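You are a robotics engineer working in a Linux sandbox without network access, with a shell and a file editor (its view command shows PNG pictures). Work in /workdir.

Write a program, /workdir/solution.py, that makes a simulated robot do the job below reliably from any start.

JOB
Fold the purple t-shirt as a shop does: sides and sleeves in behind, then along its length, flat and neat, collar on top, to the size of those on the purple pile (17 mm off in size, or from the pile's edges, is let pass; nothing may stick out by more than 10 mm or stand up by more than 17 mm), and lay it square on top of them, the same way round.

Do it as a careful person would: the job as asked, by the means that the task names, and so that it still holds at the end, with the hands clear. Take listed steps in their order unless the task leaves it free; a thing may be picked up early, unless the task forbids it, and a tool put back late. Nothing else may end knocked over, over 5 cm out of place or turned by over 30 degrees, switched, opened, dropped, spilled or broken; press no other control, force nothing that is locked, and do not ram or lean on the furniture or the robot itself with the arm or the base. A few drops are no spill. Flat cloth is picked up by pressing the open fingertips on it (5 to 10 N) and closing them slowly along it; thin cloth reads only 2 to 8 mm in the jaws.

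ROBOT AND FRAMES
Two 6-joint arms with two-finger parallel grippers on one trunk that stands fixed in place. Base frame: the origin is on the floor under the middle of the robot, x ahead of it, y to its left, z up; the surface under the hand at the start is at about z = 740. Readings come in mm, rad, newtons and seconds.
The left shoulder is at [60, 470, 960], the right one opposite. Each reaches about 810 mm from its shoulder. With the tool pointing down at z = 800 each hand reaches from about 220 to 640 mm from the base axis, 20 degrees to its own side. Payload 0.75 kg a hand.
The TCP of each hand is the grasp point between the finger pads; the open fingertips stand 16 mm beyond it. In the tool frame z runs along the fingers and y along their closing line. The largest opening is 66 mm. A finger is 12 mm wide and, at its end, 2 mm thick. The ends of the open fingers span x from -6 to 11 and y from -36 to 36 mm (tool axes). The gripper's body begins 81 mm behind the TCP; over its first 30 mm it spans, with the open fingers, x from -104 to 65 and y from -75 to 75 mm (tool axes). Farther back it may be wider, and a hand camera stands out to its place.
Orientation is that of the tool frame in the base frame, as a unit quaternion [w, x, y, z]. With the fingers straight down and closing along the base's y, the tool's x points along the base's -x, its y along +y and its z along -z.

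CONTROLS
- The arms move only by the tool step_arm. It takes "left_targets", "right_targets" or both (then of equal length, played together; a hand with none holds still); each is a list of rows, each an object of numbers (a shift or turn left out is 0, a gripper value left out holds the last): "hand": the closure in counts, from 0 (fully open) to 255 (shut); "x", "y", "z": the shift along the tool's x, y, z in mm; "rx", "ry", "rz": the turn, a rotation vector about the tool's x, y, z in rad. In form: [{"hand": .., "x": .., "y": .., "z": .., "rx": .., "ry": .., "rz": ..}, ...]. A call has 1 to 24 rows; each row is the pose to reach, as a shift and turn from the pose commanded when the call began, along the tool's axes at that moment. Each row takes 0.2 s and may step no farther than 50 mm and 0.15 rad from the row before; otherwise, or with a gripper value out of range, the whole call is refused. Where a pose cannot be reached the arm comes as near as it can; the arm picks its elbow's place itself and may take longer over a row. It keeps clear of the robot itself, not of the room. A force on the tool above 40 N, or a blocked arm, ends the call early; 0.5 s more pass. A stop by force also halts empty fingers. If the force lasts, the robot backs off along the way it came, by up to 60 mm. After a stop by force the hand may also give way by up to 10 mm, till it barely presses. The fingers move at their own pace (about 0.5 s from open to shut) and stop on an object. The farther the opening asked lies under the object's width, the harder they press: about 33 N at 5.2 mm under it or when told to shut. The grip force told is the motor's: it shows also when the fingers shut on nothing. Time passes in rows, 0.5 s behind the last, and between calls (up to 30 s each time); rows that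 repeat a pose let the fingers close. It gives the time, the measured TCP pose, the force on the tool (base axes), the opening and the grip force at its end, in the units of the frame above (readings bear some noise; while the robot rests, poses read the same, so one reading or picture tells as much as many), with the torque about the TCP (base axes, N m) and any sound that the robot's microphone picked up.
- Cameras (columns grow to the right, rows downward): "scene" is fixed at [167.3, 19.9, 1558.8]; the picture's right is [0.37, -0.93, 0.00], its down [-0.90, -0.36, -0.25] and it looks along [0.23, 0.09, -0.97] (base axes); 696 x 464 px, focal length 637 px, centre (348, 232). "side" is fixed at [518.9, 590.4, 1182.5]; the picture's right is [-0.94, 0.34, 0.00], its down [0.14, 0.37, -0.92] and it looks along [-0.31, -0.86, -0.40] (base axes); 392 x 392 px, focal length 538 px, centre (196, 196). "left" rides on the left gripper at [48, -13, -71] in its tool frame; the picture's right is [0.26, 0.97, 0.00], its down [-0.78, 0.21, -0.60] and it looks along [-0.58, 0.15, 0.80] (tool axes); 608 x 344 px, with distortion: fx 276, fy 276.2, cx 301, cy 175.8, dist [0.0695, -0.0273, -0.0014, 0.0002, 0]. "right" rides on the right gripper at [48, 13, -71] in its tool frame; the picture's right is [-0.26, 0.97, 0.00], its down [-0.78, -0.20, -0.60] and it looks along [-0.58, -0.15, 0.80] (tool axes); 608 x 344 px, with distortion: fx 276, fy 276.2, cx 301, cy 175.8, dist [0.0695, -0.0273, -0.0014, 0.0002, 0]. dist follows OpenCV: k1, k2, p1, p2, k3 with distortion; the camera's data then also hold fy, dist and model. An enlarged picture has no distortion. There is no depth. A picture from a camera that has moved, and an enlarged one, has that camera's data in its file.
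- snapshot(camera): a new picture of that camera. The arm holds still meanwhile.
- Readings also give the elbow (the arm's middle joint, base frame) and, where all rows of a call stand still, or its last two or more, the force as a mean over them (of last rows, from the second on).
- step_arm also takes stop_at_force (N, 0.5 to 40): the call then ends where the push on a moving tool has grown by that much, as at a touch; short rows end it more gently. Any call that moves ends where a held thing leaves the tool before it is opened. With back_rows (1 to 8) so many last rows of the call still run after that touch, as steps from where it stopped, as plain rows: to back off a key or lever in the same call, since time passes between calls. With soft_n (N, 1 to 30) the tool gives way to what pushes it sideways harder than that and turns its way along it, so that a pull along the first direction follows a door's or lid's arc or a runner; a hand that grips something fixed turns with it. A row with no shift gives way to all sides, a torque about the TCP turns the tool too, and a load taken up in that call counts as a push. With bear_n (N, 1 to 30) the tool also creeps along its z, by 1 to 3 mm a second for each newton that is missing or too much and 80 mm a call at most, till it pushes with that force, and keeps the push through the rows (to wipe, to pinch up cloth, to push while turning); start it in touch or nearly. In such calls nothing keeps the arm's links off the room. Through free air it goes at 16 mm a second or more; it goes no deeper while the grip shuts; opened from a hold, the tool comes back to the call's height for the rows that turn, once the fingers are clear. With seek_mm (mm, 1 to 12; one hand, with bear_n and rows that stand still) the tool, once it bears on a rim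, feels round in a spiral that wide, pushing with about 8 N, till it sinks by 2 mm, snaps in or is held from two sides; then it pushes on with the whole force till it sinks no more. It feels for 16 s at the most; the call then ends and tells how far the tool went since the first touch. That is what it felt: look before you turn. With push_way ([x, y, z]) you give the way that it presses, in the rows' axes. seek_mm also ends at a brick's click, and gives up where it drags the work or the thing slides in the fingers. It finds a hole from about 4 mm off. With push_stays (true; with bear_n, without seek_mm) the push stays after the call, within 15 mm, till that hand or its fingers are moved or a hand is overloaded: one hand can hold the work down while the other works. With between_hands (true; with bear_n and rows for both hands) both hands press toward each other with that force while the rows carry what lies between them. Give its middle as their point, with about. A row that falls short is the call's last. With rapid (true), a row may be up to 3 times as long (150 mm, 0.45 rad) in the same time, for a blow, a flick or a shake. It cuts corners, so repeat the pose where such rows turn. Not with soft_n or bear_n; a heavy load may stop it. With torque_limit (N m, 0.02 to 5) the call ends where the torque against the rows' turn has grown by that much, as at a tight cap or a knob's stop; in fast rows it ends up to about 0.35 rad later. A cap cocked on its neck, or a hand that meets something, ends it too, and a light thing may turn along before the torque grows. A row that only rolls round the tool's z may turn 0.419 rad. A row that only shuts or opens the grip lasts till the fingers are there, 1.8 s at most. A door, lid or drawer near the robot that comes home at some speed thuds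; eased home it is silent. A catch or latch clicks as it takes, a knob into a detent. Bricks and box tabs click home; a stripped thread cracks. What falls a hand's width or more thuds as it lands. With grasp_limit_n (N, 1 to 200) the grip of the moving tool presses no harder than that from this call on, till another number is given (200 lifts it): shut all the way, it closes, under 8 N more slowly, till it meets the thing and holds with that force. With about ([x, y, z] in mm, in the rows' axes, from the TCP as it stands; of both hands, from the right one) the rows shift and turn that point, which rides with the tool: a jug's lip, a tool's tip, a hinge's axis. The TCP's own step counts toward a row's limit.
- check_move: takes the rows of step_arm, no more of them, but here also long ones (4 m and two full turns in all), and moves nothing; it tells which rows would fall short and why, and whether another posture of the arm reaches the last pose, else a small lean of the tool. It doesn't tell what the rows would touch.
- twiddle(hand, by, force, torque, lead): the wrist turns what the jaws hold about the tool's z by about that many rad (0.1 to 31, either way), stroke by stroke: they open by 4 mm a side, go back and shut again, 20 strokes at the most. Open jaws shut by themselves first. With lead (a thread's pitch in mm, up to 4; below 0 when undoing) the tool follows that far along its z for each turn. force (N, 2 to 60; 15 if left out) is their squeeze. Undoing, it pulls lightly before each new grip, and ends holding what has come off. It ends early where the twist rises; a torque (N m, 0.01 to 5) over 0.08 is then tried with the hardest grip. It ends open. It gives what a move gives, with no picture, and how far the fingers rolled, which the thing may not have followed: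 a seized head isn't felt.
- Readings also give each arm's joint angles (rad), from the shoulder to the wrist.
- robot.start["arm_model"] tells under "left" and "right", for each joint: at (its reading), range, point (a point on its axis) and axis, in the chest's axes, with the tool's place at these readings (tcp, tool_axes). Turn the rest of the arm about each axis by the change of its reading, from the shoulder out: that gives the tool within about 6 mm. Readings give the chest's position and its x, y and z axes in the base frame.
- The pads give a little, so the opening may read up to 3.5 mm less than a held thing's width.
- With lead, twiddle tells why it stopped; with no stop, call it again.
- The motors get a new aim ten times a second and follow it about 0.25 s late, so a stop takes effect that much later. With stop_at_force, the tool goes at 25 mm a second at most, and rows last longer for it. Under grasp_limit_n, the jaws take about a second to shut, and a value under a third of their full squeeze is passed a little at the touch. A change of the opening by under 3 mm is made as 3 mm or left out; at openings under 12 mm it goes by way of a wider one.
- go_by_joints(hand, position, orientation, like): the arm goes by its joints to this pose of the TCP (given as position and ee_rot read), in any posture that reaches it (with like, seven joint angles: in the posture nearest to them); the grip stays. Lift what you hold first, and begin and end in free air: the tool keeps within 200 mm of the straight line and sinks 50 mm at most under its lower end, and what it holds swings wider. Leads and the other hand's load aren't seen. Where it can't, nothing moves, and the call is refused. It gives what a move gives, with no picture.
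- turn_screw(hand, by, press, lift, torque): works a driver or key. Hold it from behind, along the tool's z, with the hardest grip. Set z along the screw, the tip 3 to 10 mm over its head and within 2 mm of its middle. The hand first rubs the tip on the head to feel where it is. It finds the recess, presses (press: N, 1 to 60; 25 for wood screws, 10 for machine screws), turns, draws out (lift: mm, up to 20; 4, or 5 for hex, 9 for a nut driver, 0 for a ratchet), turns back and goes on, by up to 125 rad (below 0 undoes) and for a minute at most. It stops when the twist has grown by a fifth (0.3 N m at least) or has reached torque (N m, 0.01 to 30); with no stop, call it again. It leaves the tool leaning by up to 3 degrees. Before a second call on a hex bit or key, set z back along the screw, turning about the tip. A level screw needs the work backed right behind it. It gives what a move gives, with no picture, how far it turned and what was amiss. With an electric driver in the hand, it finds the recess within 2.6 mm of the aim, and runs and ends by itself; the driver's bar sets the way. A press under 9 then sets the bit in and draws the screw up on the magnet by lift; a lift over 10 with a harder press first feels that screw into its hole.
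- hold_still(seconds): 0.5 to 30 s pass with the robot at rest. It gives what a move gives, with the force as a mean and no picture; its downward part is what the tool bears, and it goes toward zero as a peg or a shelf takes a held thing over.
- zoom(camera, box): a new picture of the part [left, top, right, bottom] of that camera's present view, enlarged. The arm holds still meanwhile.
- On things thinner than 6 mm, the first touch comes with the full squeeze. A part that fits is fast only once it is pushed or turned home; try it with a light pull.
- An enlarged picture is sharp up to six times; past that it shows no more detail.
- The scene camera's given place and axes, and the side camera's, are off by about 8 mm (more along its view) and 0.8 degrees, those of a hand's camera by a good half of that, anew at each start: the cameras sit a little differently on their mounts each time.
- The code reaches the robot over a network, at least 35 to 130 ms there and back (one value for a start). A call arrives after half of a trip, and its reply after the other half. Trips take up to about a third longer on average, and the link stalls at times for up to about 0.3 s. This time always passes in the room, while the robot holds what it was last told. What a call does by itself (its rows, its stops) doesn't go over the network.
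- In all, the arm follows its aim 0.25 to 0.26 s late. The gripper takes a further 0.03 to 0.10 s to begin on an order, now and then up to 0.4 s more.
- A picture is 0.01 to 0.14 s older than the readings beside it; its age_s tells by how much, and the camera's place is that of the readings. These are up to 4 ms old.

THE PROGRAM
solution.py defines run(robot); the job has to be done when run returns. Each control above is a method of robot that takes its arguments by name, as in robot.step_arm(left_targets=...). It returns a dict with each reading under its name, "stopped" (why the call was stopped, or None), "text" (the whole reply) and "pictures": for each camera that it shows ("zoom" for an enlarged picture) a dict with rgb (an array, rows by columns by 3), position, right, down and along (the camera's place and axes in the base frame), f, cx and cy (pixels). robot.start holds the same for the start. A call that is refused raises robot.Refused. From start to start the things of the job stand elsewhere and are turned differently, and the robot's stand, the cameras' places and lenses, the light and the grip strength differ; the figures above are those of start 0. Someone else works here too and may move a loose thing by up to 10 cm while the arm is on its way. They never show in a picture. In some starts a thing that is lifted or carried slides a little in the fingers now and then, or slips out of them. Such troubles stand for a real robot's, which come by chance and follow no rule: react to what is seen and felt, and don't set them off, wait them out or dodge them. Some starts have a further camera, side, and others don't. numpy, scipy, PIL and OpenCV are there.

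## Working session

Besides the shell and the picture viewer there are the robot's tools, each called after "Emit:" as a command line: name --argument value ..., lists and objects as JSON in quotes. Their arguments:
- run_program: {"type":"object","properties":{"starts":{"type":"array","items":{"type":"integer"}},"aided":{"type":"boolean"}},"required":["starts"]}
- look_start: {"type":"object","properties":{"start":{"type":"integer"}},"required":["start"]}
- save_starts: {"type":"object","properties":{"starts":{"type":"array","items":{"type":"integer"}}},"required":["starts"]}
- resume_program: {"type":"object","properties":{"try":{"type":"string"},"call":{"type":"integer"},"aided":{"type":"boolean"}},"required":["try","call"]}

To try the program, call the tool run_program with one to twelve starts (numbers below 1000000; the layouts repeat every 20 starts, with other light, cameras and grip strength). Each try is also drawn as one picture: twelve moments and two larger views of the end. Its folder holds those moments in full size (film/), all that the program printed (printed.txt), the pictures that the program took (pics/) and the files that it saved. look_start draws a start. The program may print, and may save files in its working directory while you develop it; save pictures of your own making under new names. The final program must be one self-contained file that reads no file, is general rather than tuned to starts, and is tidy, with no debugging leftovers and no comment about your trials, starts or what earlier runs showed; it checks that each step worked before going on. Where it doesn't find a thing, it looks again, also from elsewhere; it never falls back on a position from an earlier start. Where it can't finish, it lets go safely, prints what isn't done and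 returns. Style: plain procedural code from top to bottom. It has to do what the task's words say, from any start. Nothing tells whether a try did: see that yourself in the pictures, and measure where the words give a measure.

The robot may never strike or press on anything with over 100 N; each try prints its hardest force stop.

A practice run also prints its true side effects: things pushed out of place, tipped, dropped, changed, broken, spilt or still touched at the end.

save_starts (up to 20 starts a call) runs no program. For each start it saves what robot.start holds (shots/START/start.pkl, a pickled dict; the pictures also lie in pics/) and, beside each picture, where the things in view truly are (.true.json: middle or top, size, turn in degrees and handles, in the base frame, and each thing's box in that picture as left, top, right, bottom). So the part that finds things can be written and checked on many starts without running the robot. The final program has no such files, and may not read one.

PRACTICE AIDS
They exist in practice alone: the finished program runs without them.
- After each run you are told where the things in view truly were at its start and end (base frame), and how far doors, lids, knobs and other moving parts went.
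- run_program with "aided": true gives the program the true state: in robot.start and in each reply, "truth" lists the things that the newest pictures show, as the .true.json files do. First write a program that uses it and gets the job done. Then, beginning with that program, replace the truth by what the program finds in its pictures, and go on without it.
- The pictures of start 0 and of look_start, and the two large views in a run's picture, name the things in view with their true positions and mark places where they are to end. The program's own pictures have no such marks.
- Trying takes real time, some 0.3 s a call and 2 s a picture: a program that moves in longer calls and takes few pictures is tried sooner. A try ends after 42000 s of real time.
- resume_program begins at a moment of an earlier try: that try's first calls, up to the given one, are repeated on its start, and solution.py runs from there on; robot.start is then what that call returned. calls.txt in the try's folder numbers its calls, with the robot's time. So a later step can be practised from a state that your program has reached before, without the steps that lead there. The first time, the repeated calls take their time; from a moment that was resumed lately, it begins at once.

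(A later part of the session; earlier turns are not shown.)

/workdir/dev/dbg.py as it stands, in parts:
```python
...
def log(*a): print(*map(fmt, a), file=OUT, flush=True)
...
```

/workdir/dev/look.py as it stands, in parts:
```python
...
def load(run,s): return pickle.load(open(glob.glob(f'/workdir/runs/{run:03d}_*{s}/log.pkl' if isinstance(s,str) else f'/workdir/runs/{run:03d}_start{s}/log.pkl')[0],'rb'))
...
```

```bash
cd /workdir/dev; ls ../runs | tail -14; python3 ev.py 039 2>&1 | tail -30; cat ev.py | head -60; for s in 206 203 211; do echo == $s; grep -n -A30 'held' ../runs/039_start$s/out.txt | tail -60 | grep -v pat_down | head -30; done
```

```text
037_start11
038_start11
039_start200
039_start202
039_start203
039_start204
039_start206
039_start207
039_start208
039_start209
039_start211
039_start213
039_start215
039_start217
            err     rz    len    wid     hx     hy    yaw    top   skew  skew2     cx     cy     nx     ny     cr    far   near     sx     sy     sa  moved
039:204   -28.6    3.9   -5.5    6.9   -0.9    3.9   22.0  822.0    0.5   -0.5   -3.4   -2.9   92.5   10.7  -94.6   88.8  -92.6   -2.5   -8.5    0.3    2.2
039:200   -14.6   -0.9    1.4   13.8    2.7    7.0   31.0  818.0   -2.1   -3.4   -5.4    4.6   82.4   11.0 -104.0  104.8  -88.5   -2.8    2.1    0.2    2.8
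039:213   -14.3    3.6   -0.1    0.6    0.8    3.0   -8.0  824.0    1.2   -2.3   -5.2   -5.8   83.3    3.6  -94.3   87.1  -92.1    4.9   -2.3   -0.5    0.0
039:206   -10.5    0.6   -4.5   -1.0    2.5    0.4   -4.0  812.0  -26.0  -27.9  -17.5  -86.2   74.1 -123.8 -102.2  -18.5 -162.7   -4.2   -3.2    0.7   78.3
039:217    -9.2    0.8    2.5   -1.2   -0.6   -0.2   -5.0  810.0  -16.4  -18.4  -14.5  -70.6   89.6  -87.3 -105.0   11.3 -154.2   -4.6   -1.9    0.7   63.2
039:209    -1.3   -0.8    3.5    6.4    3.5    4.7   15.0  819.0    0.4   -1.3   -5.3   -0.6   97.6    4.9 -101.6   92.6  -88.6    1.9    4.5    1.3    0.0
039:215     3.2   -2.6   11.0    7.5   -1.7    4.8   10.0  815.0   -2.1   -4.1   -7.0   -4.9   89.8    8.5 -105.7   93.3  -95.8    0.8    3.0    2.3    0.0
039:207     4.1   -2.2    5.6   -5.7    0.6    0.4   19.0  823.0    4.0    1.4   -2.6  -10.7   82.3   11.8 -100.7   82.9  -94.7    6.4    3.3    1.4    0.0
039:211    14.3   -3.4    7.6    3.5    1.9    3.8   31.0  827.0   -1.7   -3.3   -7.4    3.3   84.6   14.5  -88.3   98.1  -85.2   -0.6    5.6    2.7    0.0
039:202    22.4   -2.6   14.6    4.3    0.1    4.1   21.0  816.0    7.2    5.9   -9.3  -19.5   92.5   -2.3 -111.5   76.8 -100.4   16.1    3.9    3.6   17.5
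039:203    28.5   -3.1   10.3   -3.1   -0.1   -2.4  -18.0  813.0  -11.1  -13.0  -25.5 -102.2   82.1 -111.0 -113.6  -19.8 -181.4    5.5   10.0    1.8   95.9
mean       -0.5   -0.6    4.2    2.9    0.8    2.7   10.4  818.1   -4.2   -6.1   -9.4  -26.9   86.4  -23.6 -101.9   63.4 -112.4    1.9    1.5    1.3   23.6
sd         16.4    2.5    6.1    5.4    1.6    2.6   15.9    5.2    9.3    9.4    6.7   37.6    6.3   52.1    7.1   45.5   33.7    5.8    4.8    1.2   35.0
# ev.py RUN... : placement in the true pile frame at the tag (env TAG, default before/after)
from look import *
import re, os, itertools
for f in ('p1_base','p2_vis','p3_move','p6_look'): exec(open(f+'.py').read())
np.set_printoptions(suppress=True,linewidth=220,precision=1)
NOW.update({'chest position':[0,0,960],'chest axes':np.eye(3)})
def rows(runs, want=None):
    R=[]
    for d in sorted(sum([glob.glob(f'../runs/{int(r):03d}_start*') for r in runs],[])):
        s=int(d.split('start')[1]); T=open(d+'/out.txt').read().split('\n'); g=lambda k:[[float(x) for x in re.findall(r'-?\d+\.?\d*|nan',l)] for l in T if l.startswith(k)]
        if not g('error') or not g('held'): continue
        L=pickle.load(open(d+'/log.pkl','rb')); MODEL.update(pickle.load(open(f'/workdir/shots/{s%20}/start.pkl','rb'))['arm_model'])
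        tags=[x[0] for x in L]
        if 'scooped' not in tags: continue
        off=np.radians(g('fit')[0][:7]); i=max(k for k in range(len(tags)) if tags[k]=='scooped' and tags[k-1]!='scooped')
        rot=np.degrees(off@posture('left',L[i-1][1]['left_joint angles'])['turns'])
        tag=want if want in tags else 'before' if 'before' in tags else 'after'
        if tag not in tags: continue
        tr=L[tags.index(tag)][1]['truth']; t=[x for x in tr if x['name']=='purple t-shirt'][0]
        p=[x for x in tr if x['name'].startswith('folded') and x['centre'][2]>760][0]; pile=np.r_[p['centre'][:2],p['yaw']+90]
        p0=[x for l in L for x in l[1].get('truth',[]) if x['name'].startswith('folded') and x['centre'][2]>760][0]; pile0=np.r_[p0['centre'][:2],p0['yaw']+90]
        C=to_frame(pile,np.array(t['corners'])[:,:2]); c=lambda sx,sy:C[np.argmax(C@[sx,sy])]
        seen=np.array(g('pile')[-1][:3])
        R.append(dict(name=d[8:].replace('_start',':'),err=g('error')[-1][0],erry=g('error')[-1][1],rx=rot[0],ry=rot[1],rz=rot[2],len=g('packet')[-1][3]-226,wid=g('packet')[-1][4]-184,
          hx=g('held')[-1][0]-12,hy=g('held')[-1][1]-45,yaw=pile0[2],px=pile0[0]-380,py=pile0[1]-450,
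          top=t['top_z'],skew=np.degrees((c(1,1)[1]+c(1,-1)[1]-c(-1,1)[1]-c(-1,-1)[1])/400),skew2=np.degrees((c(1,-1)[0]+c(-1,-1)[0]-c(1,1)[0]-c(-1,1)[0])/360),
          cx=to_frame(pile,t['centre'][:2])[0],cy=to_frame(pile,t['centre'][:2])[1],nx=to_frame(pile,t['neck'][:2])[0],ny=to_frame(pile,t['neck'][:2])[1],
          cr=(c(-1,1)+c(-1,-1))[0]/2,far=(c(1,1)+c(-1,1))[1]/2,near=(c(1,-1)+c(-1,-1))[1]/2,
          sx=to_frame(pile0,seen[:2])[0],sy=to_frame(pile0,seen[:2])[1],sa=seen[2]-pile0[2],moved=np.linalg.norm(pile[:2]-pile0[:2])))
    return R
def table(R,keys):
    print(' '*8,*[f'{k:>6}' for k in keys])
    for r in sorted(R,key=lambda r:r['err']): print(f"{r['name']:8}",*[f'{r[k]:6.1f}' for k in keys])
    print('mean    ',*[f'{np.mean([r[k] for r in R]):6.1f}' for k in keys]); print('sd      ',*[f'{np.std([r[k] for r in R]):6.1f}' for k in keys])
def regress(R,target,feats='err erry rx ry rz len wid hx hy yaw px py'.split(),n=3):
    y=np.array([r[target] for r in R]); out=[]
    for k in (1,2,3):
        for c in itertools.combinations(feats,k):
            X=np.c_[np.ones(len(R)),[[r[f] for f in c] for r in R]]; b=np.linalg.lstsq(X,y,rcond=None)[0]; h=np.diag(X@np.linalg.pinv(X))
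            out.append((np.sqrt(np.mean(((y-X@b)/(1-h))**2)),c,b))
    print(target,'sd',round(y.std(),1))
    for k in (1,2,3):
        for o in sorted([o for o in out if len(o[1])==k],key=lambda o:o[0])[:n if k<3 else 2]: print('  ',round(o[0],2),o[1],np.round(o[2],2).tolist())
if __name__=='__main__':
    R=rows(sys.argv[1:],os.environ.get('TAG'))
    table(R,'err rz len wid hx hy yaw top skew skew2 cx cy nx ny cr far near sx sy sa moved'.split())
    if os.environ.get('REG'):
        R=[r for r in R if r['top']<845]
        for t in os.environ['REG'].split(','): regress(R,t,n=2)
== 206
95-#drawn own [[141.0, -8.0], [147.0, 26.0], [396.0, -41.0], [387.0, 63.0]] neck [469.0, 18.0, 742.0] top 924.0 c [289.0, 9.0, 785.0] corners [[456.0, 108.0], [135.0, 71.0], [146.0, -74.0], [461.0, -80.0]]
96-drawn [248.5, 5.9, 1.9] 236.0 244.1 914.0
97-  t=93.2 with_retries>fold_length | l [243.6, 53.9, 899.3] e=[1.3, 0.8, -0.2] F=[-5, 8, 0] g=3.8 | r [243.2, -39.6, 900.6] e=[-1.0, -0.1, 1.2] F=[-7, -8, 0] g=4.5
98-  t=96.0 with_retries>fold_length | l [426.1, 66.0, 766.1] e=[1.9, -1.3, 3.1] F=[-12, 7, 4] g=3.8 | r [422.3, -23.4, 763.6] e=[-3.6, 2.0, 0.6] F=[-14, -10, 4] g=4.2
99-  t=96.9 fold_length>make_up | l [425.4, 65.9, 764.5] e=[3.3, -2.6, 4.6] F=[5, -3, 2] g=3.8 | r [425.6, -23.9, 763.6] e=[-4.0, 3.5, 1.2] F=[-15, -11, 4] g=4.2
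100-  t=97.8 with_retries>fold_length | l [425.1, 66.0, 764.3] e=[2.9, -2.5, 1.4] F=[5, -2, 0] g=23.7 | r [426.9, -26.1, 764.0] e=[-2.7, 1.3, -1.4] F=[-11, -8, 2] g=24.3
101-  t=99.8 with_retries>fold_length | l [440.3, 59.5, 840.0] e=[0.9, -0.3, -10.0] F=[14, -11, -6] g=23.7 | r [441.9, -32.8, 839.5] e=[0.7, 0.1, -10.5] F=[14, 13, -4] g=24.3
102-  t=103.4 fold_length>withdraw | l [283.8, 306.8, 951.0] e=[3.8, -3.2, 1.0] F=[9, -6, 0] g=65.6 | r [281.6, -307.3, 949.9] e=[1.6, 2.7, -0.1] F=[9, 6, 0] g=65.9
103-#packet own [[475.0, 3.0], [471.0, 45.0], [401.0, -44.0], [392.0, 63.0]] neck [471.0, 16.0, 742.0] top 774.0 c [366.0, 14.0, 751.0] corners [[460.0, 108.0], [270.0, 100.0], [275.0, -78.0], [462.0, -82.0]]
104-packet [381.1, 12.1, 1.0] [217.1, 183.5]
105-  t=107.0 _run_code>press_crease | l [281.0, 78.5, 792.8] e=[0.6, 3.5, -12.2] F=[2, -1, -7] g=31.7
106-  t=109.4 _run_code>press_crease | l [281.6, 36.5, 791.8] e=[0.3, 5.2, -13.2] F=[3, -6, -7] g=31.7
107-  t=111.8 press_crease>withdraw | l [283.0, 307.2, 950.2] e=[3.0, -2.8, 0.2] F=[7, -6, 0] g=65.6
108-  t=115.3 _run_code>press_crease | r [282.5, -57.7, 796.8] e=[-0.3, -3.2, -8.2] F=[-1, -1, -7] g=32.0
109-  t=117.8 _run_code>press_crease | r [280.2, -15.7, 789.8] e=[-1.8, -4.9, -15.2] F=[-1, -2, -8] g=32.0
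110-  t=120.1 press_crease>withdraw | r [282.7, -307.3, 948.6] e=[2.7, 2.7, -1.4] F=[10, 6, 0] g=65.9
111-  t=121.5 pile_again>look_at | l [289.5, 403.8, 999.6] e=[-1.9, -0.5, -0.4] F=[-9, 2, -4] g=65.6
112-again [315.9, 398.1, -3.6] [217.4, 174.1]
113-  t=123.2 pile_again>withdraw | l [281.1, 307.8, 948.6] e=[1.1, -2.2, -1.4] F=[8, -6, 1] g=65.6 | r [281.3, -308.0, 948.7] e=[1.3, 2.0, -1.3] F=[7, 6, 0] g=65.9
114-#packet own [[474.0, 2.0], [470.0, 45.0], [399.0, -44.0], [391.0, 64.0]] neck [470.0, 16.0, 742.0] top 769.0 c [365.0, 15.0, 750.0] corners [[460.0, 107.0], [267.0, 102.0], [272.0, -76.0], [460.0, -82.0]]
115-packet [376.9, 13.1, -0.3] [221.5, 183.0]
116-  t=126.2 turn_onto_pile>take_packet | l [370.4, 116.0, 787.5] e=[-1.7, -1.2, 3.1] F=[-6, 5, 6] g=55.7
117-  t=127.8 turn_onto_pile>take_packet | l [371.2, 117.1, 763.9] e=[-0.9, -0.1, 4.6] F=[-7, 5, 9] g=55.4
118-error [-10.5, 0.9] [371.6, 132.7, 739.5] 0.0
119-  t=131.4 turn_onto_pile>take_packet | r [387.8, -8.8, 752.8] e=[-0.0, 3.2, 5.8] F=[-6, -7, 4] g=40.0
120-  t=132.8 turn_onto_pile>take_packet | l [378.7, 108.9, 763.9] e=[11.8, 13.6, 4.5] F=[-5, 11, 7] g=55.0
121-  t=136.9 turn_onto_pile>take_packet | l [382.1, 41.3, 765.5] e=[4.4, -1.1, 2.2] F=[3, -2, 0] g=55.7
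122-  t=137.7 take_packet>make_up | l [381.2, 42.2, 764.3] e=[8.6, -0.7, 0.9] F=[8, -6, -4] g=55.0
--
126:held [14.5, 45.4] [221.5, 183.0] 8.0
== 203
101-#drawn own [[154.0, 0.0], [150.0, 15.0], [409.0, -39.0], [402.0, 66.0]] neck [488.0, 11.0, 742.0] top 922.0 c [302.0, 14.0, 782.0] corners [[483.0, 103.0], [147.0, 82.0], [142.0, -61.0], [477.0, -80.0]]
102-drawn [235.2, 15.2, -0.7] 266.4 258.0 718.0
103-  t=94.5 with_retries>fold_length | l [266.1, 68.6, 899.7] e=[-1.3, 3.3, 1.6] F=[-6, 7, -1] g=4.5 | r [265.5, -34.6, 898.5] e=[0.1, -1.8, 0.4] F=[-6, -8, 0] g=4.0
104-  t=97.2 with_retries>fold_length | l [446.9, 70.3, 768.7] e=[-1.1, -0.8, 5.7] F=[-12, 7, 4] g=4.5 | r [444.3, -26.6, 764.4] e=[-1.7, 0.4, 1.4] F=[-13, -9, 4] g=3.8
105-  t=98.0 fold_length>make_up | l [447.3, 70.1, 765.0] e=[-1.8, -1.7, 7.7] F=[-11, 7, 6] g=4.5 | r [445.8, -25.7, 763.7] e=[-1.9, 1.7, 2.0] F=[-13, -9, 4] g=3.8
106-  t=99.0 with_retries>fold_length | l [448.5, 70.5, 763.5] e=[-0.6, -1.4, 3.2] F=[-12, 6, 3] g=24.5 | r [447.1, -27.4, 763.9] e=[-0.6, -0.0, -0.7] F=[-10, -6, 3] g=23.8
107-  t=101.0 with_retries>fold_length | l [463.0, 63.2, 838.6] e=[0.1, 0.2, -11.4] F=[13, -11, -6] g=23.8 | r [462.1, -35.4, 838.7] e=[1.1, -0.3, -11.3] F=[14, 10, -7] g=23.8
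108-  t=104.6 fold_length>withdraw | l [280.2, 307.1, 950.9] e=[0.2, -2.9, 0.9] F=[8, -6, 0] g=66.0 | r [281.2, -308.9, 950.1] e=[1.2, 1.1, 0.1] F=[8, 6, -1] g=66.0
109-#packet own [[476.0, -2.0], [464.0, 41.0], [425.0, -43.0], [425.0, 66.0]] neck [501.0, 3.0, 742.0] top 780.0 c [385.0, 19.0, 752.0] corners [[294.0, 112.0], [279.0, -54.0], [483.0, -86.0], [504.0, 95.0]]
110-packet [399.0, 15.2, -6.5] [233.5, 181.2]
111-  t=108.1 _run_code>press_crease | l [297.5, 96.3, 795.5] e=[-1.8, 5.7, -9.5] F=[0, 0, -8] g=32.0
112-  t=110.5 _run_code>press_crease | l [294.3, 51.6, 794.5] e=[-0.1, 3.3, -10.5] F=[0, 0, -7] g=32.0
113-  t=112.6 press_crease>withdraw | l [283.6, 305.2, 952.2] e=[3.6, -4.8, 2.2] F=[9, -6, 0] g=66.0
114-  t=116.2 _run_code>press_crease | r [283.2, -40.5, 792.3] e=[-1.5, -4.8, -12.7] F=[0, 1, -7] g=32.0
115-  t=118.5 _run_code>press_crease | r [290.3, 1.7, 792.0] e=[0.7, -4.9, -13.0] F=[1, 1, -8] g=32.0
116-  t=120.9 press_crease>withdraw | r [284.6, -306.4, 947.7] e=[4.6, 3.6, -2.3] F=[7, 5, -1] g=66.0
117-  t=122.2 pile_again>look_at | l [339.5, 433.3, 1006.0] e=[-1.7, -1.1, -0.9] F=[-8, 1, -3] g=66.0
118-again [365.2, 426.4, -15.2] [219.3, 174.5]
119-  t=123.9 pile_again>withdraw | l [279.8, 310.1, 951.1] e=[-0.2, 0.1, 1.1] F=[8, -6, 2] g=66.0 | r [283.8, -306.8, 947.6] e=[3.8, 3.2, -2.4] F=[6, 6, -1] g=66.0
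120-#packet own [[476.0, -5.0], [464.0, 41.0], [424.0, -44.0], [425.0, 66.0]] neck [500.0, 3.0, 742.0] top 779.0 c [384.0, 20.0, 751.0] corners [[290.0, 112.0], [281.0, -57.0], [481.0, -87.0], [505.0, 95.0]]
121-packet [397.0, 15.2, -6.5] [236.3, 180.9]
122-  t=127.0 turn_onto_pile>take_packet | l [403.2, 120.7, 789.9] e=[-2.9, 0.7, 4.4] F=[-7, 4, 6] g=56.0
123-  t=128.5 turn_onto_pile>take_packet | l [405.2, 121.3, 778.9] e=[-0.9, 1.4, 18.5] F=[-1, 2, 0] g=55.2 TOUCH
124-error [28.5, 9.6] [404.2, 134.9, 753.3] 0.0
125-  t=131.9 turn_onto_pile>take_packet | r [412.6, -6.6, 749.8] e=[7.5, 4.3, 2.8] F=[-8, -10, 9] g=40.0
126-  t=133.3 turn_onto_pile>take_packet | l [437.1, 103.4, 783.0] e=[-1.1, -1.5, 4.1] F=[-8, 5, 5] g=56.0
127-  t=137.5 turn_onto_pile>take_packet | l [443.3, 49.4, 781.8] e=[0.1, -1.7, -1.1] F=[7, -3, -4] g=56.0
128-scoop [2.8, 1.1] 756.3
--
131:held [11.9, 42.6] [236.3, 180.9] 7.8
== 211
98-#drawn own [[151.0, -14.0], [147.0, 27.0], [407.0, -52.0], [405.0, 27.0]] neck [487.0, -3.0, 742.0] top 913.0 c [302.0, -2.0, 780.0] corners [[480.0, 89.0], [154.0, 84.0], [144.0, -66.0], [475.0, -100.0]]
99-drawn [242.9, -4.8, 0.0] 258.0 252.0 872.0
100-  t=90.2 with_retries>fold_length | l [262.5, 39.5, 895.8] e=[1.8, 2.1, -0.1] F=[-6, 8, 0] g=3.6 | r [259.8, -55.4, 897.1] e=[-0.7, -1.0, 1.1] F=[-7, -10, 0] g=3.7
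101-  t=93.0 with_retries>fold_length | l [438.9, 44.5, 765.7] e=[0.1, -1.0, 2.7] F=[-14, 9, 4] g=3.6 | r [437.4, -46.5, 765.1] e=[-1.2, -0.3, 2.1] F=[-15, -9, 5] g=3.7
102-  t=94.0 with_retries>fold_length | l [440.2, 45.2, 765.4] e=[1.4, -0.3, -0.6] F=[-3, 2, 2] g=23.6 | r [437.9, -45.7, 766.5] e=[-0.7, 0.6, 0.5] F=[-12, -7, 3] g=23.8
103-  t=95.7 with_retries>fold_length | l [454.8, 38.2, 839.9] e=[0.9, 0.7, -10.1] F=[14, -11, -5] g=23.6 | r [453.8, -53.9, 840.3] e=[0.1, 0.4, -9.7] F=[18, 12, -4] g=23.8
104-  t=99.1 fold_length>withdraw | l [283.6, 308.0, 949.0] e=[3.6, -2.0, -1.0] F=[9, -6, 0] g=66.0 | r [282.3, -308.7, 949.4] e=[2.3, 1.3, -0.6] F=[9, 6, 0] g=66.0
105-#packet own [[472.0, -21.0], [453.0, 16.0], [415.0, -52.0], [411.0, 29.0]] neck [490.0, -4.0, 742.0] top 776.0 c [375.0, -3.0, 752.0] corners [[480.0, 93.0], [280.0, 89.0], [284.0, -94.0], [478.0, -101.0]]
106-packet [388.6, -5.3, 0.4] [227.7, 187.6]
107-  t=102.7 _run_code>press_crease | l [283.7, 65.2, 792.7] e=[0.5, 4.5, -12.3] F=[0, -2, -7] g=32.0
108-  t=105.1 _run_code>press_crease | l [284.7, 20.2, 791.0] e=[1.1, 5.3, -14.0] F=[0, 0, -7] g=32.0
109-  t=107.4 press_crease>withdraw | l [283.0, 307.1, 950.2] e=[3.0, -2.9, 0.2] F=[7, -6, 0] g=66.0
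110-  t=110.8 _run_code>press_crease | r [281.6, -78.1, 792.8] e=[-2.6, -5.2, -12.2] F=[0, 1, -8] g=32.0
111-  t=113.1 _run_code>press_crease | r [282.3, -32.4, 791.9] e=[-1.6, -5.4, -13.1] F=[0, 0, -8] g=32.0
112-  t=115.5 press_crease>withdraw | r [282.0, -307.9, 951.0] e=[2.0, 2.1, 1.0] F=[9, 6, 1] g=66.0
113-  t=116.8 pile_again>look_at | l [306.7, 425.2, 992.5] e=[0.2, -1.9, -0.8] F=[-8, 1, -4] g=66.0
114-again [325.9, 424.8, 34.3] [221.8, 178.0]
115-  t=118.5 pile_again>withdraw | l [280.9, 310.5, 950.6] e=[0.9, 0.5, 0.6] F=[8, -7, 2] g=66.0 | r [280.9, -309.0, 950.4] e=[0.9, 1.0, 0.4] F=[8, 6, 0] g=66.0
116-#packet own [[470.0, -23.0], [453.0, 16.0], [414.0, -52.0], [410.0, 29.0]] neck [490.0, -4.0, 742.0] top 775.0 c [373.0, -4.0, 751.0] corners [[480.0, 94.0], [274.0, 87.0], [277.0, -93.0], [477.0, -101.0]]
117-packet [385.5, -5.6, 0.9] [233.6, 187.5]
118-  t=121.4 turn_onto_pile>take_packet | l [380.7, 99.8, 787.0] e=[0.2, -1.1, 2.6] F=[-5, 4, 6] g=56.0
119-  t=123.1 turn_onto_pile>take_packet | l [381.7, 100.6, 769.5] e=[1.2, -0.3, 10.1] F=[-2, 3, 1] g=55.3 TOUCH
120-error [14.3, 11.4] [379.8, 115.9, 745.0] 0.0
121-  t=126.6 turn_onto_pile>take_packet | r [400.1, -28.2, 752.5] e=[3.2, 2.3, 5.5] F=[2, 3, 5] g=40.0
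122-  t=127.9 turn_onto_pile>take_packet | l [399.4, 88.9, 772.5] e=[0.4, -0.5, 3.0] F=[-7, 4, 4] g=56.0
123-  t=132.1 turn_onto_pile>take_packet | l [414.9, 37.9, 773.4] e=[4.0, 1.2, -0.1] F=[5, -3, 0] g=56.0
124-scoop [-1.0, 3.5] 748.9
125-#under own [[470.0, -23.0], [452.0, 15.0], [415.0, -52.0], [410.0, 27.0]] neck [489.0, -3.0, 742.0] top 785.0 c [373.0, -5.0, 751.0] corners [[469.0, 94.0], [280.0, 89.0], [276.0, -92.0], [478.0, -101.0]]
--
127:held [13.9, 48.8] [233.6, 187.5] 7.2
```

```bash
cd /workdir/dev; ls ../runs/039_start206 ../runs/039_start206/film; cat ../runs/039_start208/out.txt | cut -c1-260 | tail -75
```

```text
../runs/039_start206:
calls.txt
film
film.png
log.pkl
out.txt
pics
printed.txt
solution.py

../runs/039_start206/film:
00_0s.png
01_23s.png
02_37s.png
03_51s.png
04_66s.png
05_80s.png
06_92s.png
07_115s.png
08_128s.png
09_168s.png
10_198s.png
11_214s.png
shirt [180.4, 26.7, 3.8]
corner [2.7, 1.6]
corner [0.1, 2.9]
view [1.0, 1.0]
  t=26.4 bring_in_reach>slide | l [499.0, 149.5, 742.8] e=[1.0, 0.7, 7.2] F=[-13, 10, 8] g=66.0
  t=28.0 bring_in_reach>slide | l [557.6, 218.7, 742.6] e=[-1.2, -8.0, 7.0] F=[-17, 7, 8] g=66.0
  t=28.8 slide>make_up | l [557.5, 218.6, 742.5] e=[5.7, -5.0, 6.9] F=[18, -9, 5] g=66.0
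  t=30.0 bring_in_reach>slide | l [537.5, 210.5, 810.0] e=[-2.0, 2.7, -15.6] F=[0, 1, -7] g=66.0
  t=32.4 slide>withdraw | l [283.6, 307.2, 948.3] e=[3.6, -2.8, -1.7] F=[8, -6, 1] g=66.0
#slid own [[251.0, -72.0], [261.0, 260.0], [601.0, 340.0], [595.0, -165.0]] neck [686.0, 86.0, 742.0] top 747.0 c [485.0, 89.0, 742.0] corners [[601.0, 340.0], [261.0, 260.0], [251.0, -72.0], [595.0, -165.0]]
shirt [228.4, 102.4, 3.0]
corner [4.2, 5.0]
corner [0.2, 4.3]
view [1.0, 1.0]
  t=35.6 pinch>look_from_above | l [247.0, -52.9, 772.5] e=[2.2, -0.8, 4.5] F=[0, -4, 4] g=66.0 | r [578.8, -128.9, 776.0] e=[-0.2, 3.8, 8.0] F=[3, 2, 4] g=66.0
corner [11.6, -18.3]
corner [14.5, -30.7]
  t=37.0 pinch>look_from_above | l [257.7, -68.2, 770.1] e=[1.4, 2.3, 2.1] F=[-4, 8, 3] g=66.0 | r [595.0, -162.9, 774.5] e=[1.5, 0.5, 6.5] F=[2, 1, 4] g=66.0
corner [11.6, -18.4]
corner [11.2, -31.9]
  t=38.4 fold_side>pinch | l [259.6, -68.3, 756.5] e=[3.2, 2.2, 0.5] F=[-4, 10, 4] g=35.0 | r [592.6, -162.6, 762.9] e=[2.4, 2.0, 6.9] F=[4, 2, 4] g=26.0
  t=39.5 fold_side>pinch | l [261.2, -73.1, 742.7] e=[8.0, -0.4, 14.6] F=[-6, 17, 17] g=35.6 | r [593.4, -161.2, 744.3] e=[5.6, 5.4, 17.9] F=[3, 2, 13] g=26.0
  t=41.3 fold_side>pinch | l [266.1, -73.7, 743.4] e=[9.4, -7.9, 15.3] F=[8, -18, 12] g=2.2 | r [591.2, -154.6, 744.8] e=[5.1, 6.7, 18.4] F=[-15, -10, 16] g=2.2
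starts [260.8, -185.6, 750.0] [587.4, -301.7, 750.0]
  t=43.3 with_retries>fold_side | l [267.6, -184.8, 752.5] e=[6.8, 0.8, 2.5] F=[2, -3, 5] g=2.2 | r [587.5, -294.8, 747.2] e=[0.1, 6.8, -2.8] F=[10, 5, -1] g=1.9
  t=44.1 fold_side>make_up | l [267.0, -186.0, 751.3] e=[13.0, 0.5, 1.3] F=[6, -11, 2] g=2.2 | r [584.1, -298.0, 745.1] e=[-3.2, 10.5, -4.9] F=[19, 11, -2] g=1.9
shirt [239.5, -28.4, 0.5]
#dragged own [[266.0, -181.0], [265.0, 127.0], [616.0, 195.0], [588.0, -304.0]] neck [689.0, -62.0, 742.0] top 756.0 c [488.0, -51.0, 742.0] corners [[265.0, 127.0], [252.0, -182.0], [588.0, -304.0], [616.0, 195.0]]
  t=48.9 with_retries>fold_side | l [272.3, -55.2, 765.2] e=[3.9, -2.8, 6.2] F=[1, -3, 4] g=2.2 | r [585.9, -14.2, 760.3] e=[-1.1, -1.4, 0.3] F=[-16, -15, 5] g=1.6
#fixed own [[271.0, -52.0], [266.0, 134.0], [619.0, 192.0], [595.0, -24.0]] neck [683.0, -68.0, 742.0] top 770.0 c [486.0, -19.0, 744.0] corners [[266.0, 134.0], [247.0, -108.0], [667.0, -159.0], [619.0, 192.0]]
  t=50.6 fold_side>let_go | l [270.9, -39.0, 826.7] e=[2.5, 1.4, -12.3] F=[7, -14, -6] g=24.2 | r [579.1, -7.9, 816.4] e=[-3.3, -2.9, -23.6] F=[0, 1, -8] g=24.5
  t=53.8 fold_side>withdraw | l [280.9, 306.3, 949.4] e=[0.9, -3.7, -0.6] F=[8, -7, 1] g=66.0 | r [282.1, -308.9, 950.4] e=[2.1, 1.1, 0.4] F=[8, 6, -1] g=66.0
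shirt [237.0, -22.7, -0.9]
#side own [[267.0, -45.0], [266.0, 134.0], [619.0, 192.0], [593.0, -23.0]] neck [683.0, -68.0, 742.0] top 761.0 c [486.0, -19.0, 744.0] corners [[266.0, 134.0], [247.0, -109.0], [667.0, -159.0], [619.0, 192.0]]
folded [81.7, 89.0, 96.3] [83.5, 89.5, 95.5]
shirt [236.8, -22.7, -0.9]
corner [3.1, -1.5]
corner [0.8, -2.7]
view [1.0, 1.0]
  t=57.3 bring_in_reach>slide | r [462.3, -65.4, 744.4] e=[1.1, 0.0, 9.6] F=[-14, -14, 10] g=66.0
  t=58.9 bring_in_reach>slide | r [463.2, -141.4, 744.4] e=[0.1, 15.3, 9.6] F=[11, 11, 7] g=65.4
  t=60.1 bring_in_reach>slide | r [459.2, -139.7, 809.4] e=[-3.5, -3.0, -15.4] F=[-1, 0, -7] g=66.0
  t=62.5 slide>withdraw | r [282.1, -306.8, 949.3] e=[2.1, 3.2, -0.7] F=[8, 6, 0] g=66.0
#slid own [[273.0, -112.0], [282.0, 70.0], [613.0, 120.0], [590.0, -94.0]] neck [682.0, -138.0, 742.0] top 761.0 c [487.0, -91.0, 744.0] corners [[282.0, 70.0], [249.0, -175.0], [668.0, -229.0], [613.0, 120.0]]
shirt [234.7, -90.5, -1.7]
corner [21.8, 3.8]
corner [-2.6, -2.1]
view [1.0, 1.0]
  t=65.9 pinch>look_from_above | l [579.0, 153.2, 777.7] e=[2.2, -1.6, 9.7] F=[3, -2, 4] g=66.0 | r [266.3, 73.3, 774.4] e=[1.3, 0.2, 6.4] F=[-5, -14, 4] g=66.0
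corner [23.3, -3.8]
corner [24.5, -37.4]
  t=67.6 pinch>look_from_above | l [603.7, 121.5, 830.6] e=[2.4, 4.1, 62.6] F=[-11, 8, 2] g=66.0 | r [290.1, 66.5, 796.4] e=[1.8, -2.8, 28.4] F=[-5, -12, 0] g=66.0 STOP stopped in row 3 (left hand): the force on the tool passed its limit at 40 N (the readings 
  t=68.8 pinch>look_from_above | l [603.1, 118.8, 802.0] e=[1.7, 1.4, 34.0] F=[-18, 12, 6] g=66.0 | r [290.8, 72.5, 776.7] e=[2.5, 3.1, 8.7] F=[2, 3, 4] g=66.0 SHORT ['row 2 (row 2: joint 2 at its end (1 is at the shoulder); short by 21.0 mm and 0.017 rad)']
FAILED Traceback (most recent call last):
  File "solution.py", line 1172, in run
    frame, creases[1] = with_retries(robot, fold_side, frame, creases, 1, 2 * wanted - creases[-1])
                        ~~~~~~~~~~~~^^^^^^^^^^^^^^^^^^^^^^^^^^^^^^^^^^^^^^^^^^^^^^^^^^^^^^^^^^^^^^^
  File "solution.py", line 403, in with_retries
    return step(robot, *arguments)
  File "solution.py", line 678, in fold_side
    offsets = pinch(robot, grips)
  File "solution.py", line 600, in pinch
    found = look_from_above(found, 800)
  File "solution.py", line 588, in look_from_above
    move(robot, *[{hand: ([*middle(g, places[hand]), z], g["axes"], 66) for hand, g in grips.items()}
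    ~~~~^^^^^^^^^^^^^^^^^^^^^^^^^^^^^^^^^^^^^^^^^^^^^^^^^^^^^^^^^^^^^^^^^^^^^^^^^^^^^^^^^^^^^^^^^^^^^
                  for z in (height, 768)])
                  ^^^^^^^^^^^^^^^^^^^^^^^^
  File "solution.py", line 335, in move
    raise Failed("a pose was out of reach")
<run_path>.Failed: a pose was out of reach

  t=70.1 _run_code>put_down | l [605.3, 117.3, 823.1] e=[2.8, -2.2, 13.8] F=[4, -3, 1] g=66.0 | r [290.1, 69.7, 776.7] e=[0.9, 1.8, -15.5] F=[5, 12, 1] g=66.0 STOP stopped in row 3 (left hand): the force on the tool passed its limit at 40 N (the readings
  t=70.9 _run_code>put_down | l [604.8, 117.8, 827.2] e=[2.2, -1.6, 17.9] F=[-5, 2, 6] g=66.0 | r [287.8, 64.9, 780.8] e=[-1.5, -3.0, -11.4] F=[-2, -6, -4] g=66.0
  t=73.9 put_down>withdraw | l [281.3, 309.3, 949.1] e=[1.3, -0.7, -0.9] F=[7, -5, 1] g=66.0 | r [280.7, -308.6, 949.9] e=[0.7, 1.4, -0.1] F=[8, 7, 0] g=66.0
```

```bash
cd /workdir/dev; head -32 ../runs/039_start208/out.txt | cut -c1-260; cat ../runs/039_start208/printed.txt; python3 - <<'E'
import pickle
L=pickle.load(open('../runs/039_start208/log.pkl','rb'))
for i,(tag,r,aim) in enumerate(L[:34]):
    t=[x for x in r.get('truth',[]) if x['name']=='purple t-shirt']
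    print(i,tag,round(r['time'],1),list(r.get('pictures',{})),[ (x['centre'],x['neck']) for x in t])
E
```

```text
  t=2.0 survey>withdraw | l [281.9, 307.5, 948.2] e=[1.9, -2.5, -1.8] F=[8, -6, 3] g=66.0 | r [280.7, -309.3, 949.4] e=[0.7, 0.7, -0.6] F=[9, 6, 1] g=66.0
shirt [195.4, 39.5, 0.7]
scene [-0.1, -0.6, 0.0, 0.1, -9.0, 0.1]
  t=4.7 _run_code>survey | l [515.0, 289.6, 850.9] e=[-2.7, 1.7, 0.9] F=[-15, 6, 0] g=66.0 | r [519.7, -215.5, 850.5] e=[-5.5, 1.6, 0.5] F=[-15, -8, -1] g=66.0
  t=5.8 _run_code>survey | l [518.7, 288.1, 789.3] e=[1.1, 0.2, 4.3] F=[3, -1, 4] g=66.0 | r [526.0, -212.3, 790.9] e=[0.8, 4.7, 5.9] F=[3, 2, 4] g=66.0
mount left [37.7, -9.0, -66.5] 0.9
corner [-38.2, 38.5]
mount right [45.6, 10.0, -66.9] 0.2
corner [7.1, -11.0]
survey [491.4, 334.4] [544.3, -236.1] [180.6, 26.6] 3.8
  t=8.8 survey>withdraw | l [282.4, 308.8, 948.5] e=[2.4, -1.2, -1.5] F=[9, -5, 2] g=66.0 | r [283.2, -306.8, 950.3] e=[3.2, 3.2, 0.3] F=[9, 4, 1] g=66.0
  t=10.3 find_pile>look_at | l [319.5, 455.2, 1054.6] e=[-3.2, -1.0, -1.4] F=[-10, 0, -6] g=66.0
  t=11.4 find_pile>look_at | l [368.9, 426.1, 1011.6] e=[-5.6, 0.1, 0.7] F=[-12, 2, -3] g=66.0
  t=12.6 find_pile>look_at | l [391.7, 423.4, 942.7] e=[-3.1, -2.2, 1.5] F=[-10, 1, -1] g=66.0
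  t=15.9 find_pile>look_at | l [405.7, 432.3, 977.6] e=[1.3, -1.2, -3.6] F=[11, -6, 1] g=66.0
  t=17.4 find_pile>look_at | l [400.8, 400.2, 996.1] e=[-0.8, 0.7, 0.7] F=[-8, 7, -1] g=66.0
  t=18.5 find_pile>look_at | l [403.5, 398.8, 942.2] e=[1.9, -0.7, 6.8] F=[2, -2, 6] g=66.0
fit [0.0, -1.2, 0.0, 0.1, -0.3, 0.9, 1.2, 0.9, -0.3, -0.2] 0.8
pile [398.4, 429.3, -2.1] [222.6, 178.7] 6.0
  t=23.4 find_pile>withdraw | l [282.4, 311.0, 949.3] e=[2.4, 1.0, -0.7] F=[8, -4, 2] g=66.0
shirt [180.4, 26.7, 3.8]
corner [2.7, 1.6]
corner [0.1, 2.9]
view [1.0, 1.0]
  t=26.4 bring_in_reach>slide | l [499.0, 149.5, 742.8] e=[1.0, 0.7, 7.2] F=[-13, 10, 8] g=66.0
  t=28.0 bring_in_reach>slide | l [557.6, 218.7, 742.6] e=[-1.2, -8.0, 7.0] F=[-17, 7, 8] g=66.0
  t=28.8 slide>make_up | l [557.5, 218.6, 742.5] e=[5.7, -5.0, 6.9] F=[18, -9, 5] g=66.0
  t=30.0 bring_in_reach>slide | l [537.5, 210.5, 810.0] e=[-2.0, 2.7, -15.6] F=[0, 1, -7] g=66.0
  t=32.4 slide>withdraw | l [283.6, 307.2, 948.3] e=[3.6, -2.8, -1.7] F=[8, -6, 1] g=66.0
#slid own [[251.0, -72.0], [261.0, 260.0], [601.0, 340.0], [595.0, -165.0]] neck [686.0, 86.0, 742.0] top 747.0 c [485.0, 89.0, 742.0] corners [[601.0, 340.0], [261.0, 260.0], [251.0, -72.0], [595.0, -165.0]]
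shirt [228.4, 102.4, 3.0]
corner [4.2, 5.0]
STOP 67.6 ['pinch', 'look_from_above'] stopped in row 3 (left hand): the force on the tool passed its limit a
SHORT 67.6 ['pinch', 'look_from_above']
SHORT 68.8 ['pinch', 'look_from_above']
Not done: folding the sides in, folding the shirt along its length, laying it square on the pile (a pose was out of reach).
STOP 70.1 ['_run_code', 'put_down'] stopped in row 3 (left hand): the force on the tool passed its limit a
0 move 2.0 [] [([431.0, 20.0, 742.0], [634.0, 20.0, 742.0])]Traceback (most recent call last):
  File "<stdin>", line 5, in <module>
KeyError: 'time'
```

```bash
cd /workdir/dev; for s in 206 203 217 202 211 204; do echo == $s; grep -A12 '^#scooped' ../runs/039_start$s/out.txt | cut -c1-250; done
```

```text
== 206
#scooped own [[474.0, 4.0], [466.0, 48.0], [399.0, -41.0], [390.0, 63.0]] neck [469.0, 18.0, 742.0] top 795.0 c [366.0, 17.0, 754.0] corners [[463.0, 100.0], [278.0, 108.0], [272.0, -69.0], [460.0, -80.0]]
  t=146.4 with_retries>turn_onto_pile | l [332.4, 349.0, 811.1] e=[2.0, -1.0, 2.5] F=[-4, 6, 5] g=7.7
  t=147.2 turn_onto_pile>make_up | l [331.1, 347.2, 803.8] e=[1.5, -1.3, 1.9] F=[-4, 7, 4] g=7.7
#laid top [836.0] pile [302.0, 477.0, 771.0, -70.0]
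  t=148.4 turn_onto_pile>draw_out | l [329.6, 351.0, 806.3] e=[-0.3, -1.5, -3.5] F=[6, -8, -9] g=21.8
  t=150.8 turn_onto_pile>draw_out | l [304.3, 263.1, 863.9] e=[-0.8, 2.3, -5.9] F=[0, 1, -7] g=21.8
#out top [812.0] pile [302.0, 477.0, 771.0, -70.0]
  t=151.6 _run_code>inspect | l [304.1, 262.0, 893.6] e=[-0.9, 1.2, -6.4] F=[0, 0, -7] g=21.8
  t=154.2 inspect>look_at | l [274.5, 391.4, 1027.1] e=[-0.9, -1.1, -3.2] F=[0, 0, -6] g=65.6
#before top [812.0] pile [302.0, 477.0, 771.0, -70.0]
  t=157.0 _run_code>inspect | l [305.0, 261.3, 902.9] e=[-0.0, 0.4, 2.9] F=[-5, 10, 1] g=22.1
  t=159.8 _run_code>pat_down | l [330.9, 337.1, 824.1] e=[2.8, -2.7, 6.0] F=[2, 0, 5] g=32.0
  t=162.2 _run_code>pat_down | l [331.9, 336.6, 782.4] e=[3.9, -2.9, 4.5] F=[2, -2, 6] g=32.0
== 203
#scooped own [[475.0, -4.0], [461.0, 45.0], [424.0, -42.0], [424.0, 63.0]] neck [497.0, 8.0, 742.0] top 800.0 c [384.0, 20.0, 755.0] corners [[298.0, 115.0], [280.0, -54.0], [483.0, -83.0], [485.0, 103.0]]
  t=146.2 with_retries>turn_onto_pile | l [348.8, 390.1, 805.1] e=[1.1, 1.2, 0.8] F=[-4, 5, 5] g=7.5
  t=146.9 turn_onto_pile>make_up | l [347.1, 385.7, 803.5] e=[1.5, -0.5, 0.4] F=[-4, 6, 5] g=7.5
#laid top [853.0] pile [376.0, 512.0, 771.0, -96.0]
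  t=148.1 turn_onto_pile>draw_out | l [347.7, 387.0, 804.8] e=[1.2, -3.3, -6.4] F=[4, -6, -11] g=21.5
  t=150.4 turn_onto_pile>draw_out | l [311.8, 305.1, 866.3] e=[1.3, 2.8, -4.9] F=[1, 1, -8] g=21.5
#out top [813.0] pile [376.0, 512.0, 771.0, -96.0]
  t=151.2 _run_code>inspect | l [310.7, 303.4, 894.4] e=[0.2, 1.1, -5.6] F=[2, 0, -6] g=21.5
  t=153.7 inspect>look_at | l [323.2, 423.7, 1035.1] e=[-1.7, 1.1, -2.1] F=[-10, 1, -4] g=66.0
#before top [813.0] pile [376.0, 512.0, 771.0, -96.0]
  t=156.4 _run_code>inspect | l [311.4, 303.1, 898.9] e=[0.9, 0.8, -1.1] F=[-4, 8, 2] g=22.5
  t=159.2 _run_code>pat_down | l [350.8, 357.3, 817.3] e=[3.6, -2.1, 2.0] F=[1, -2, 6] g=32.5
  t=161.5 _run_code>pat_down | l [350.9, 358.4, 779.0] e=[3.5, -2.7, 3.7] F=[2, 0, 5] g=32.5
== 217
#scooped own [[477.0, -8.0], [463.0, 27.0], [420.0, -43.0], [391.0, 54.0]] neck [479.0, 3.0, 742.0] top 796.0 c [373.0, 7.0, 756.0] corners [[462.0, 102.0], [285.0, 96.0], [276.0, -81.0], [473.0, -87.0]]
  t=146.9 with_retries>turn_onto_pile | l [313.0, 452.2, 806.5] e=[0.7, -2.9, 1.3] F=[-2, 3, 5] g=7.5
  t=147.6 turn_onto_pile>make_up | l [313.0, 451.3, 799.5] e=[0.7, -4.1, 0.2] F=[0, -1, 4] g=7.5
#laid top [846.0] pile [294.0, 567.0, 771.0, -76.0]
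  t=148.8 turn_onto_pile>draw_out | l [313.8, 454.3, 802.5] e=[1.1, -5.2, -4.8] F=[4, -5, -11] g=22.4
  t=151.1 turn_onto_pile>draw_out | l [286.6, 369.4, 864.5] e=[0.2, 1.2, -2.9] F=[1, 1, -7] g=22.4
#out top [810.0] pile [294.0, 567.0, 771.0, -76.0]
  t=151.9 _run_code>inspect | l [285.7, 369.2, 897.0] e=[-0.7, 1.0, -3.0] F=[0, 1, -7] g=22.4
  t=154.4 inspect>look_at | l [261.5, 490.1, 1035.6] e=[-1.5, -0.2, -2.8] F=[-6, 1, -4] g=66.0
#before top [810.0] pile [294.0, 567.0, 771.0, -76.0]
  t=157.1 _run_code>inspect | l [285.1, 368.5, 899.0] e=[-1.3, 0.3, -1.0] F=[-3, 6, 2] g=21.8
  t=159.9 _run_code>pat_down | l [314.8, 443.7, 816.8] e=[1.8, -3.1, 1.6] F=[1, -1, 4] g=31.8
  t=162.2 _run_code>pat_down | l [315.9, 443.2, 777.0] e=[3.3, -3.3, 2.3] F=[2, 1, 7] g=31.8
== 202
#scooped own [[465.0, -34.0], [449.0, 16.0], [415.0, -53.0], [427.0, 41.0]] neck [499.0, -14.0, 742.0] top 797.0 c [381.0, 3.0, 754.0] corners [[293.0, 102.0], [269.0, -72.0], [480.0, -105.0], [490.0, 85.0]]
  t=144.6 with_retries>turn_onto_pile | l [478.4, 452.8, 787.8] e=[0.3, -0.6, 0.6] F=[-13, 6, 5] g=7.9
#laid top [859.0] pile [451.0, 504.0, 771.0, -78.0]
  t=145.8 turn_onto_pile>draw_out | l [475.2, 453.9, 786.7] e=[-1.8, -3.7, -8.5] F=[16, -7, -9] g=22.0
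  t=148.1 turn_onto_pile>draw_out | l [503.8, 367.3, 842.0] e=[-2.4, 0.1, -13.2] F=[1, 0, -7] g=22.0
#out top [816.0] pile [451.0, 505.0, 771.0, -78.0]
  t=149.1 _run_code>inspect | l [504.2, 367.5, 886.5] e=[-2.0, 0.4, -13.5] F=[2, -1, -7] g=22.0
  t=151.6 inspect>look_at | l [429.5, 486.5, 1021.4] e=[0.4, 0.6, -10.1] F=[2, 0, -6] g=66.0
#before top [816.0] pile [451.0, 505.0, 771.0, -78.0]
  t=154.3 _run_code>inspect | l [505.7, 366.0, 900.4] e=[-0.5, -1.2, 0.4] F=[-18, 10, 1] g=22.0
  t=157.1 _run_code>pat_down | l [484.9, 433.4, 807.1] e=[0.9, -3.4, 3.8] F=[2, 0, 6] g=31.9
  t=158.7 _run_code>pat_down | l [486.1, 434.6, 791.5] e=[3.4, -3.2, 27.4] F=[0, -1, 1] g=32.1 TOUCH
  t=159.9 _run_code>pat_down | l [483.0, 434.1, 827.5] e=[-2.3, -1.9, -9.2] F=[1, 0, -7] g=31.9
== 211
#scooped own [[469.0, -21.0], [453.0, 25.0], [414.0, -46.0], [410.0, 35.0]] neck [486.0, 0.0, 742.0] top 793.0 c [374.0, -1.0, 754.0] corners [[463.0, 98.0], [284.0, 95.0], [275.0, -86.0], [476.0, -98.0]]
  t=140.5 with_retries>turn_onto_pile | l [358.9, 382.4, 794.8] e=[0.7, 1.6, 2.4] F=[-8, 5, 6] g=6.2
#laid top [843.0] pile [330.0, 419.0, 771.0, -59.0]
  t=141.7 turn_onto_pile>draw_out | l [356.2, 383.8, 794.3] e=[0.4, -0.8, -5.8] F=[11, -8, -9] g=22.4
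  t=144.1 turn_onto_pile>draw_out | l [395.9, 300.5, 848.9] e=[-0.9, 1.7, -11.3] F=[0, -1, -8] g=22.3
#out top [827.0] pile [330.0, 419.0, 771.0, -59.0]
  t=144.8 _run_code>inspect | l [397.2, 300.2, 887.5] e=[0.5, 1.4, -12.5] F=[1, 0, -7] g=22.3
  t=147.5 inspect>look_at | l [292.4, 415.1, 1021.1] e=[1.5, -0.2, -2.8] F=[11, -2, 0] g=66.0
#before top [827.0] pile [330.0, 419.0, 771.0, -59.0]
  t=150.4 _run_code>inspect | l [397.9, 299.8, 899.9] e=[1.2, 0.9, -0.1] F=[-11, 10, 1] g=22.3
  t=153.1 _run_code>pat_down | l [374.6, 368.6, 817.2] e=[4.1, -2.0, 3.5] F=[2, -1, 4] g=32.3
  t=155.3 _run_code>pat_down | l [374.7, 369.7, 790.3] e=[4.4, -2.3, 16.8] F=[-1, 0, 1] g=32.3 TOUCH
  t=156.5 _run_code>pat_down | l [371.2, 370.0, 841.3] e=[0.6, 0.5, -6.6] F=[1, 0, -8] g=32.3
== 204
#scooped own [[460.0, 19.0], [464.0, 75.0], [408.0, 3.0], [393.0, 78.0]] neck [466.0, 26.0, 742.0] top 802.0 c [363.0, 34.0, 757.0] corners [[435.0, 137.0], [285.0, 124.0], [262.0, -51.0], [461.0, -65.0]]
  t=153.9 with_retries>turn_onto_pile | l [364.6, 335.8, 812.3] e=[2.4, 0.4, 2.7] F=[-6, 7, 5] g=7.2
  t=154.6 turn_onto_pile>make_up | l [363.3, 332.5, 809.6] e=[3.2, -1.0, 2.3] F=[-2, 3, 4] g=7.2
#laid top [841.0] pile [320.0, 378.0, 771.0, -67.0]
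  t=155.8 turn_onto_pile>draw_out | l [359.1, 335.7, 809.5] e=[0.8, -1.5, -5.8] F=[8, -8, -9] g=22.3
  t=158.2 turn_onto_pile>draw_out | l [367.9, 242.0, 863.7] e=[-1.2, -0.8, -11.7] F=[1, -2, -6] g=22.1
#out top [822.0] pile [320.0, 378.0, 771.0, -67.0]
  t=159.0 _run_code>inspect | l [368.5, 241.2, 889.6] e=[-0.6, -1.6, -10.4] F=[1, -2, -7] g=22.1
  t=161.7 inspect>look_at | l [284.0, 364.8, 1033.7] e=[3.3, 0.0, -3.1] F=[9, -4, 2] g=66.1
#before top [822.0] pile [320.0, 378.0, 771.0, -67.0]
  t=164.6 _run_code>inspect | l [369.2, 241.1, 900.9] e=[0.0, -1.7, 0.9] F=[-8, 11, 3] g=21.8
  t=167.4 _run_code>pat_down | l [358.3, 329.5, 818.3] e=[3.5, -4.0, 3.5] F=[1, -1, 4] g=31.7
  t=169.6 _run_code>pat_down | l [359.2, 328.6, 791.6] e=[5.5, -3.6, 16.8] F=[2, -2, 0] g=31.9 TOUCH
```

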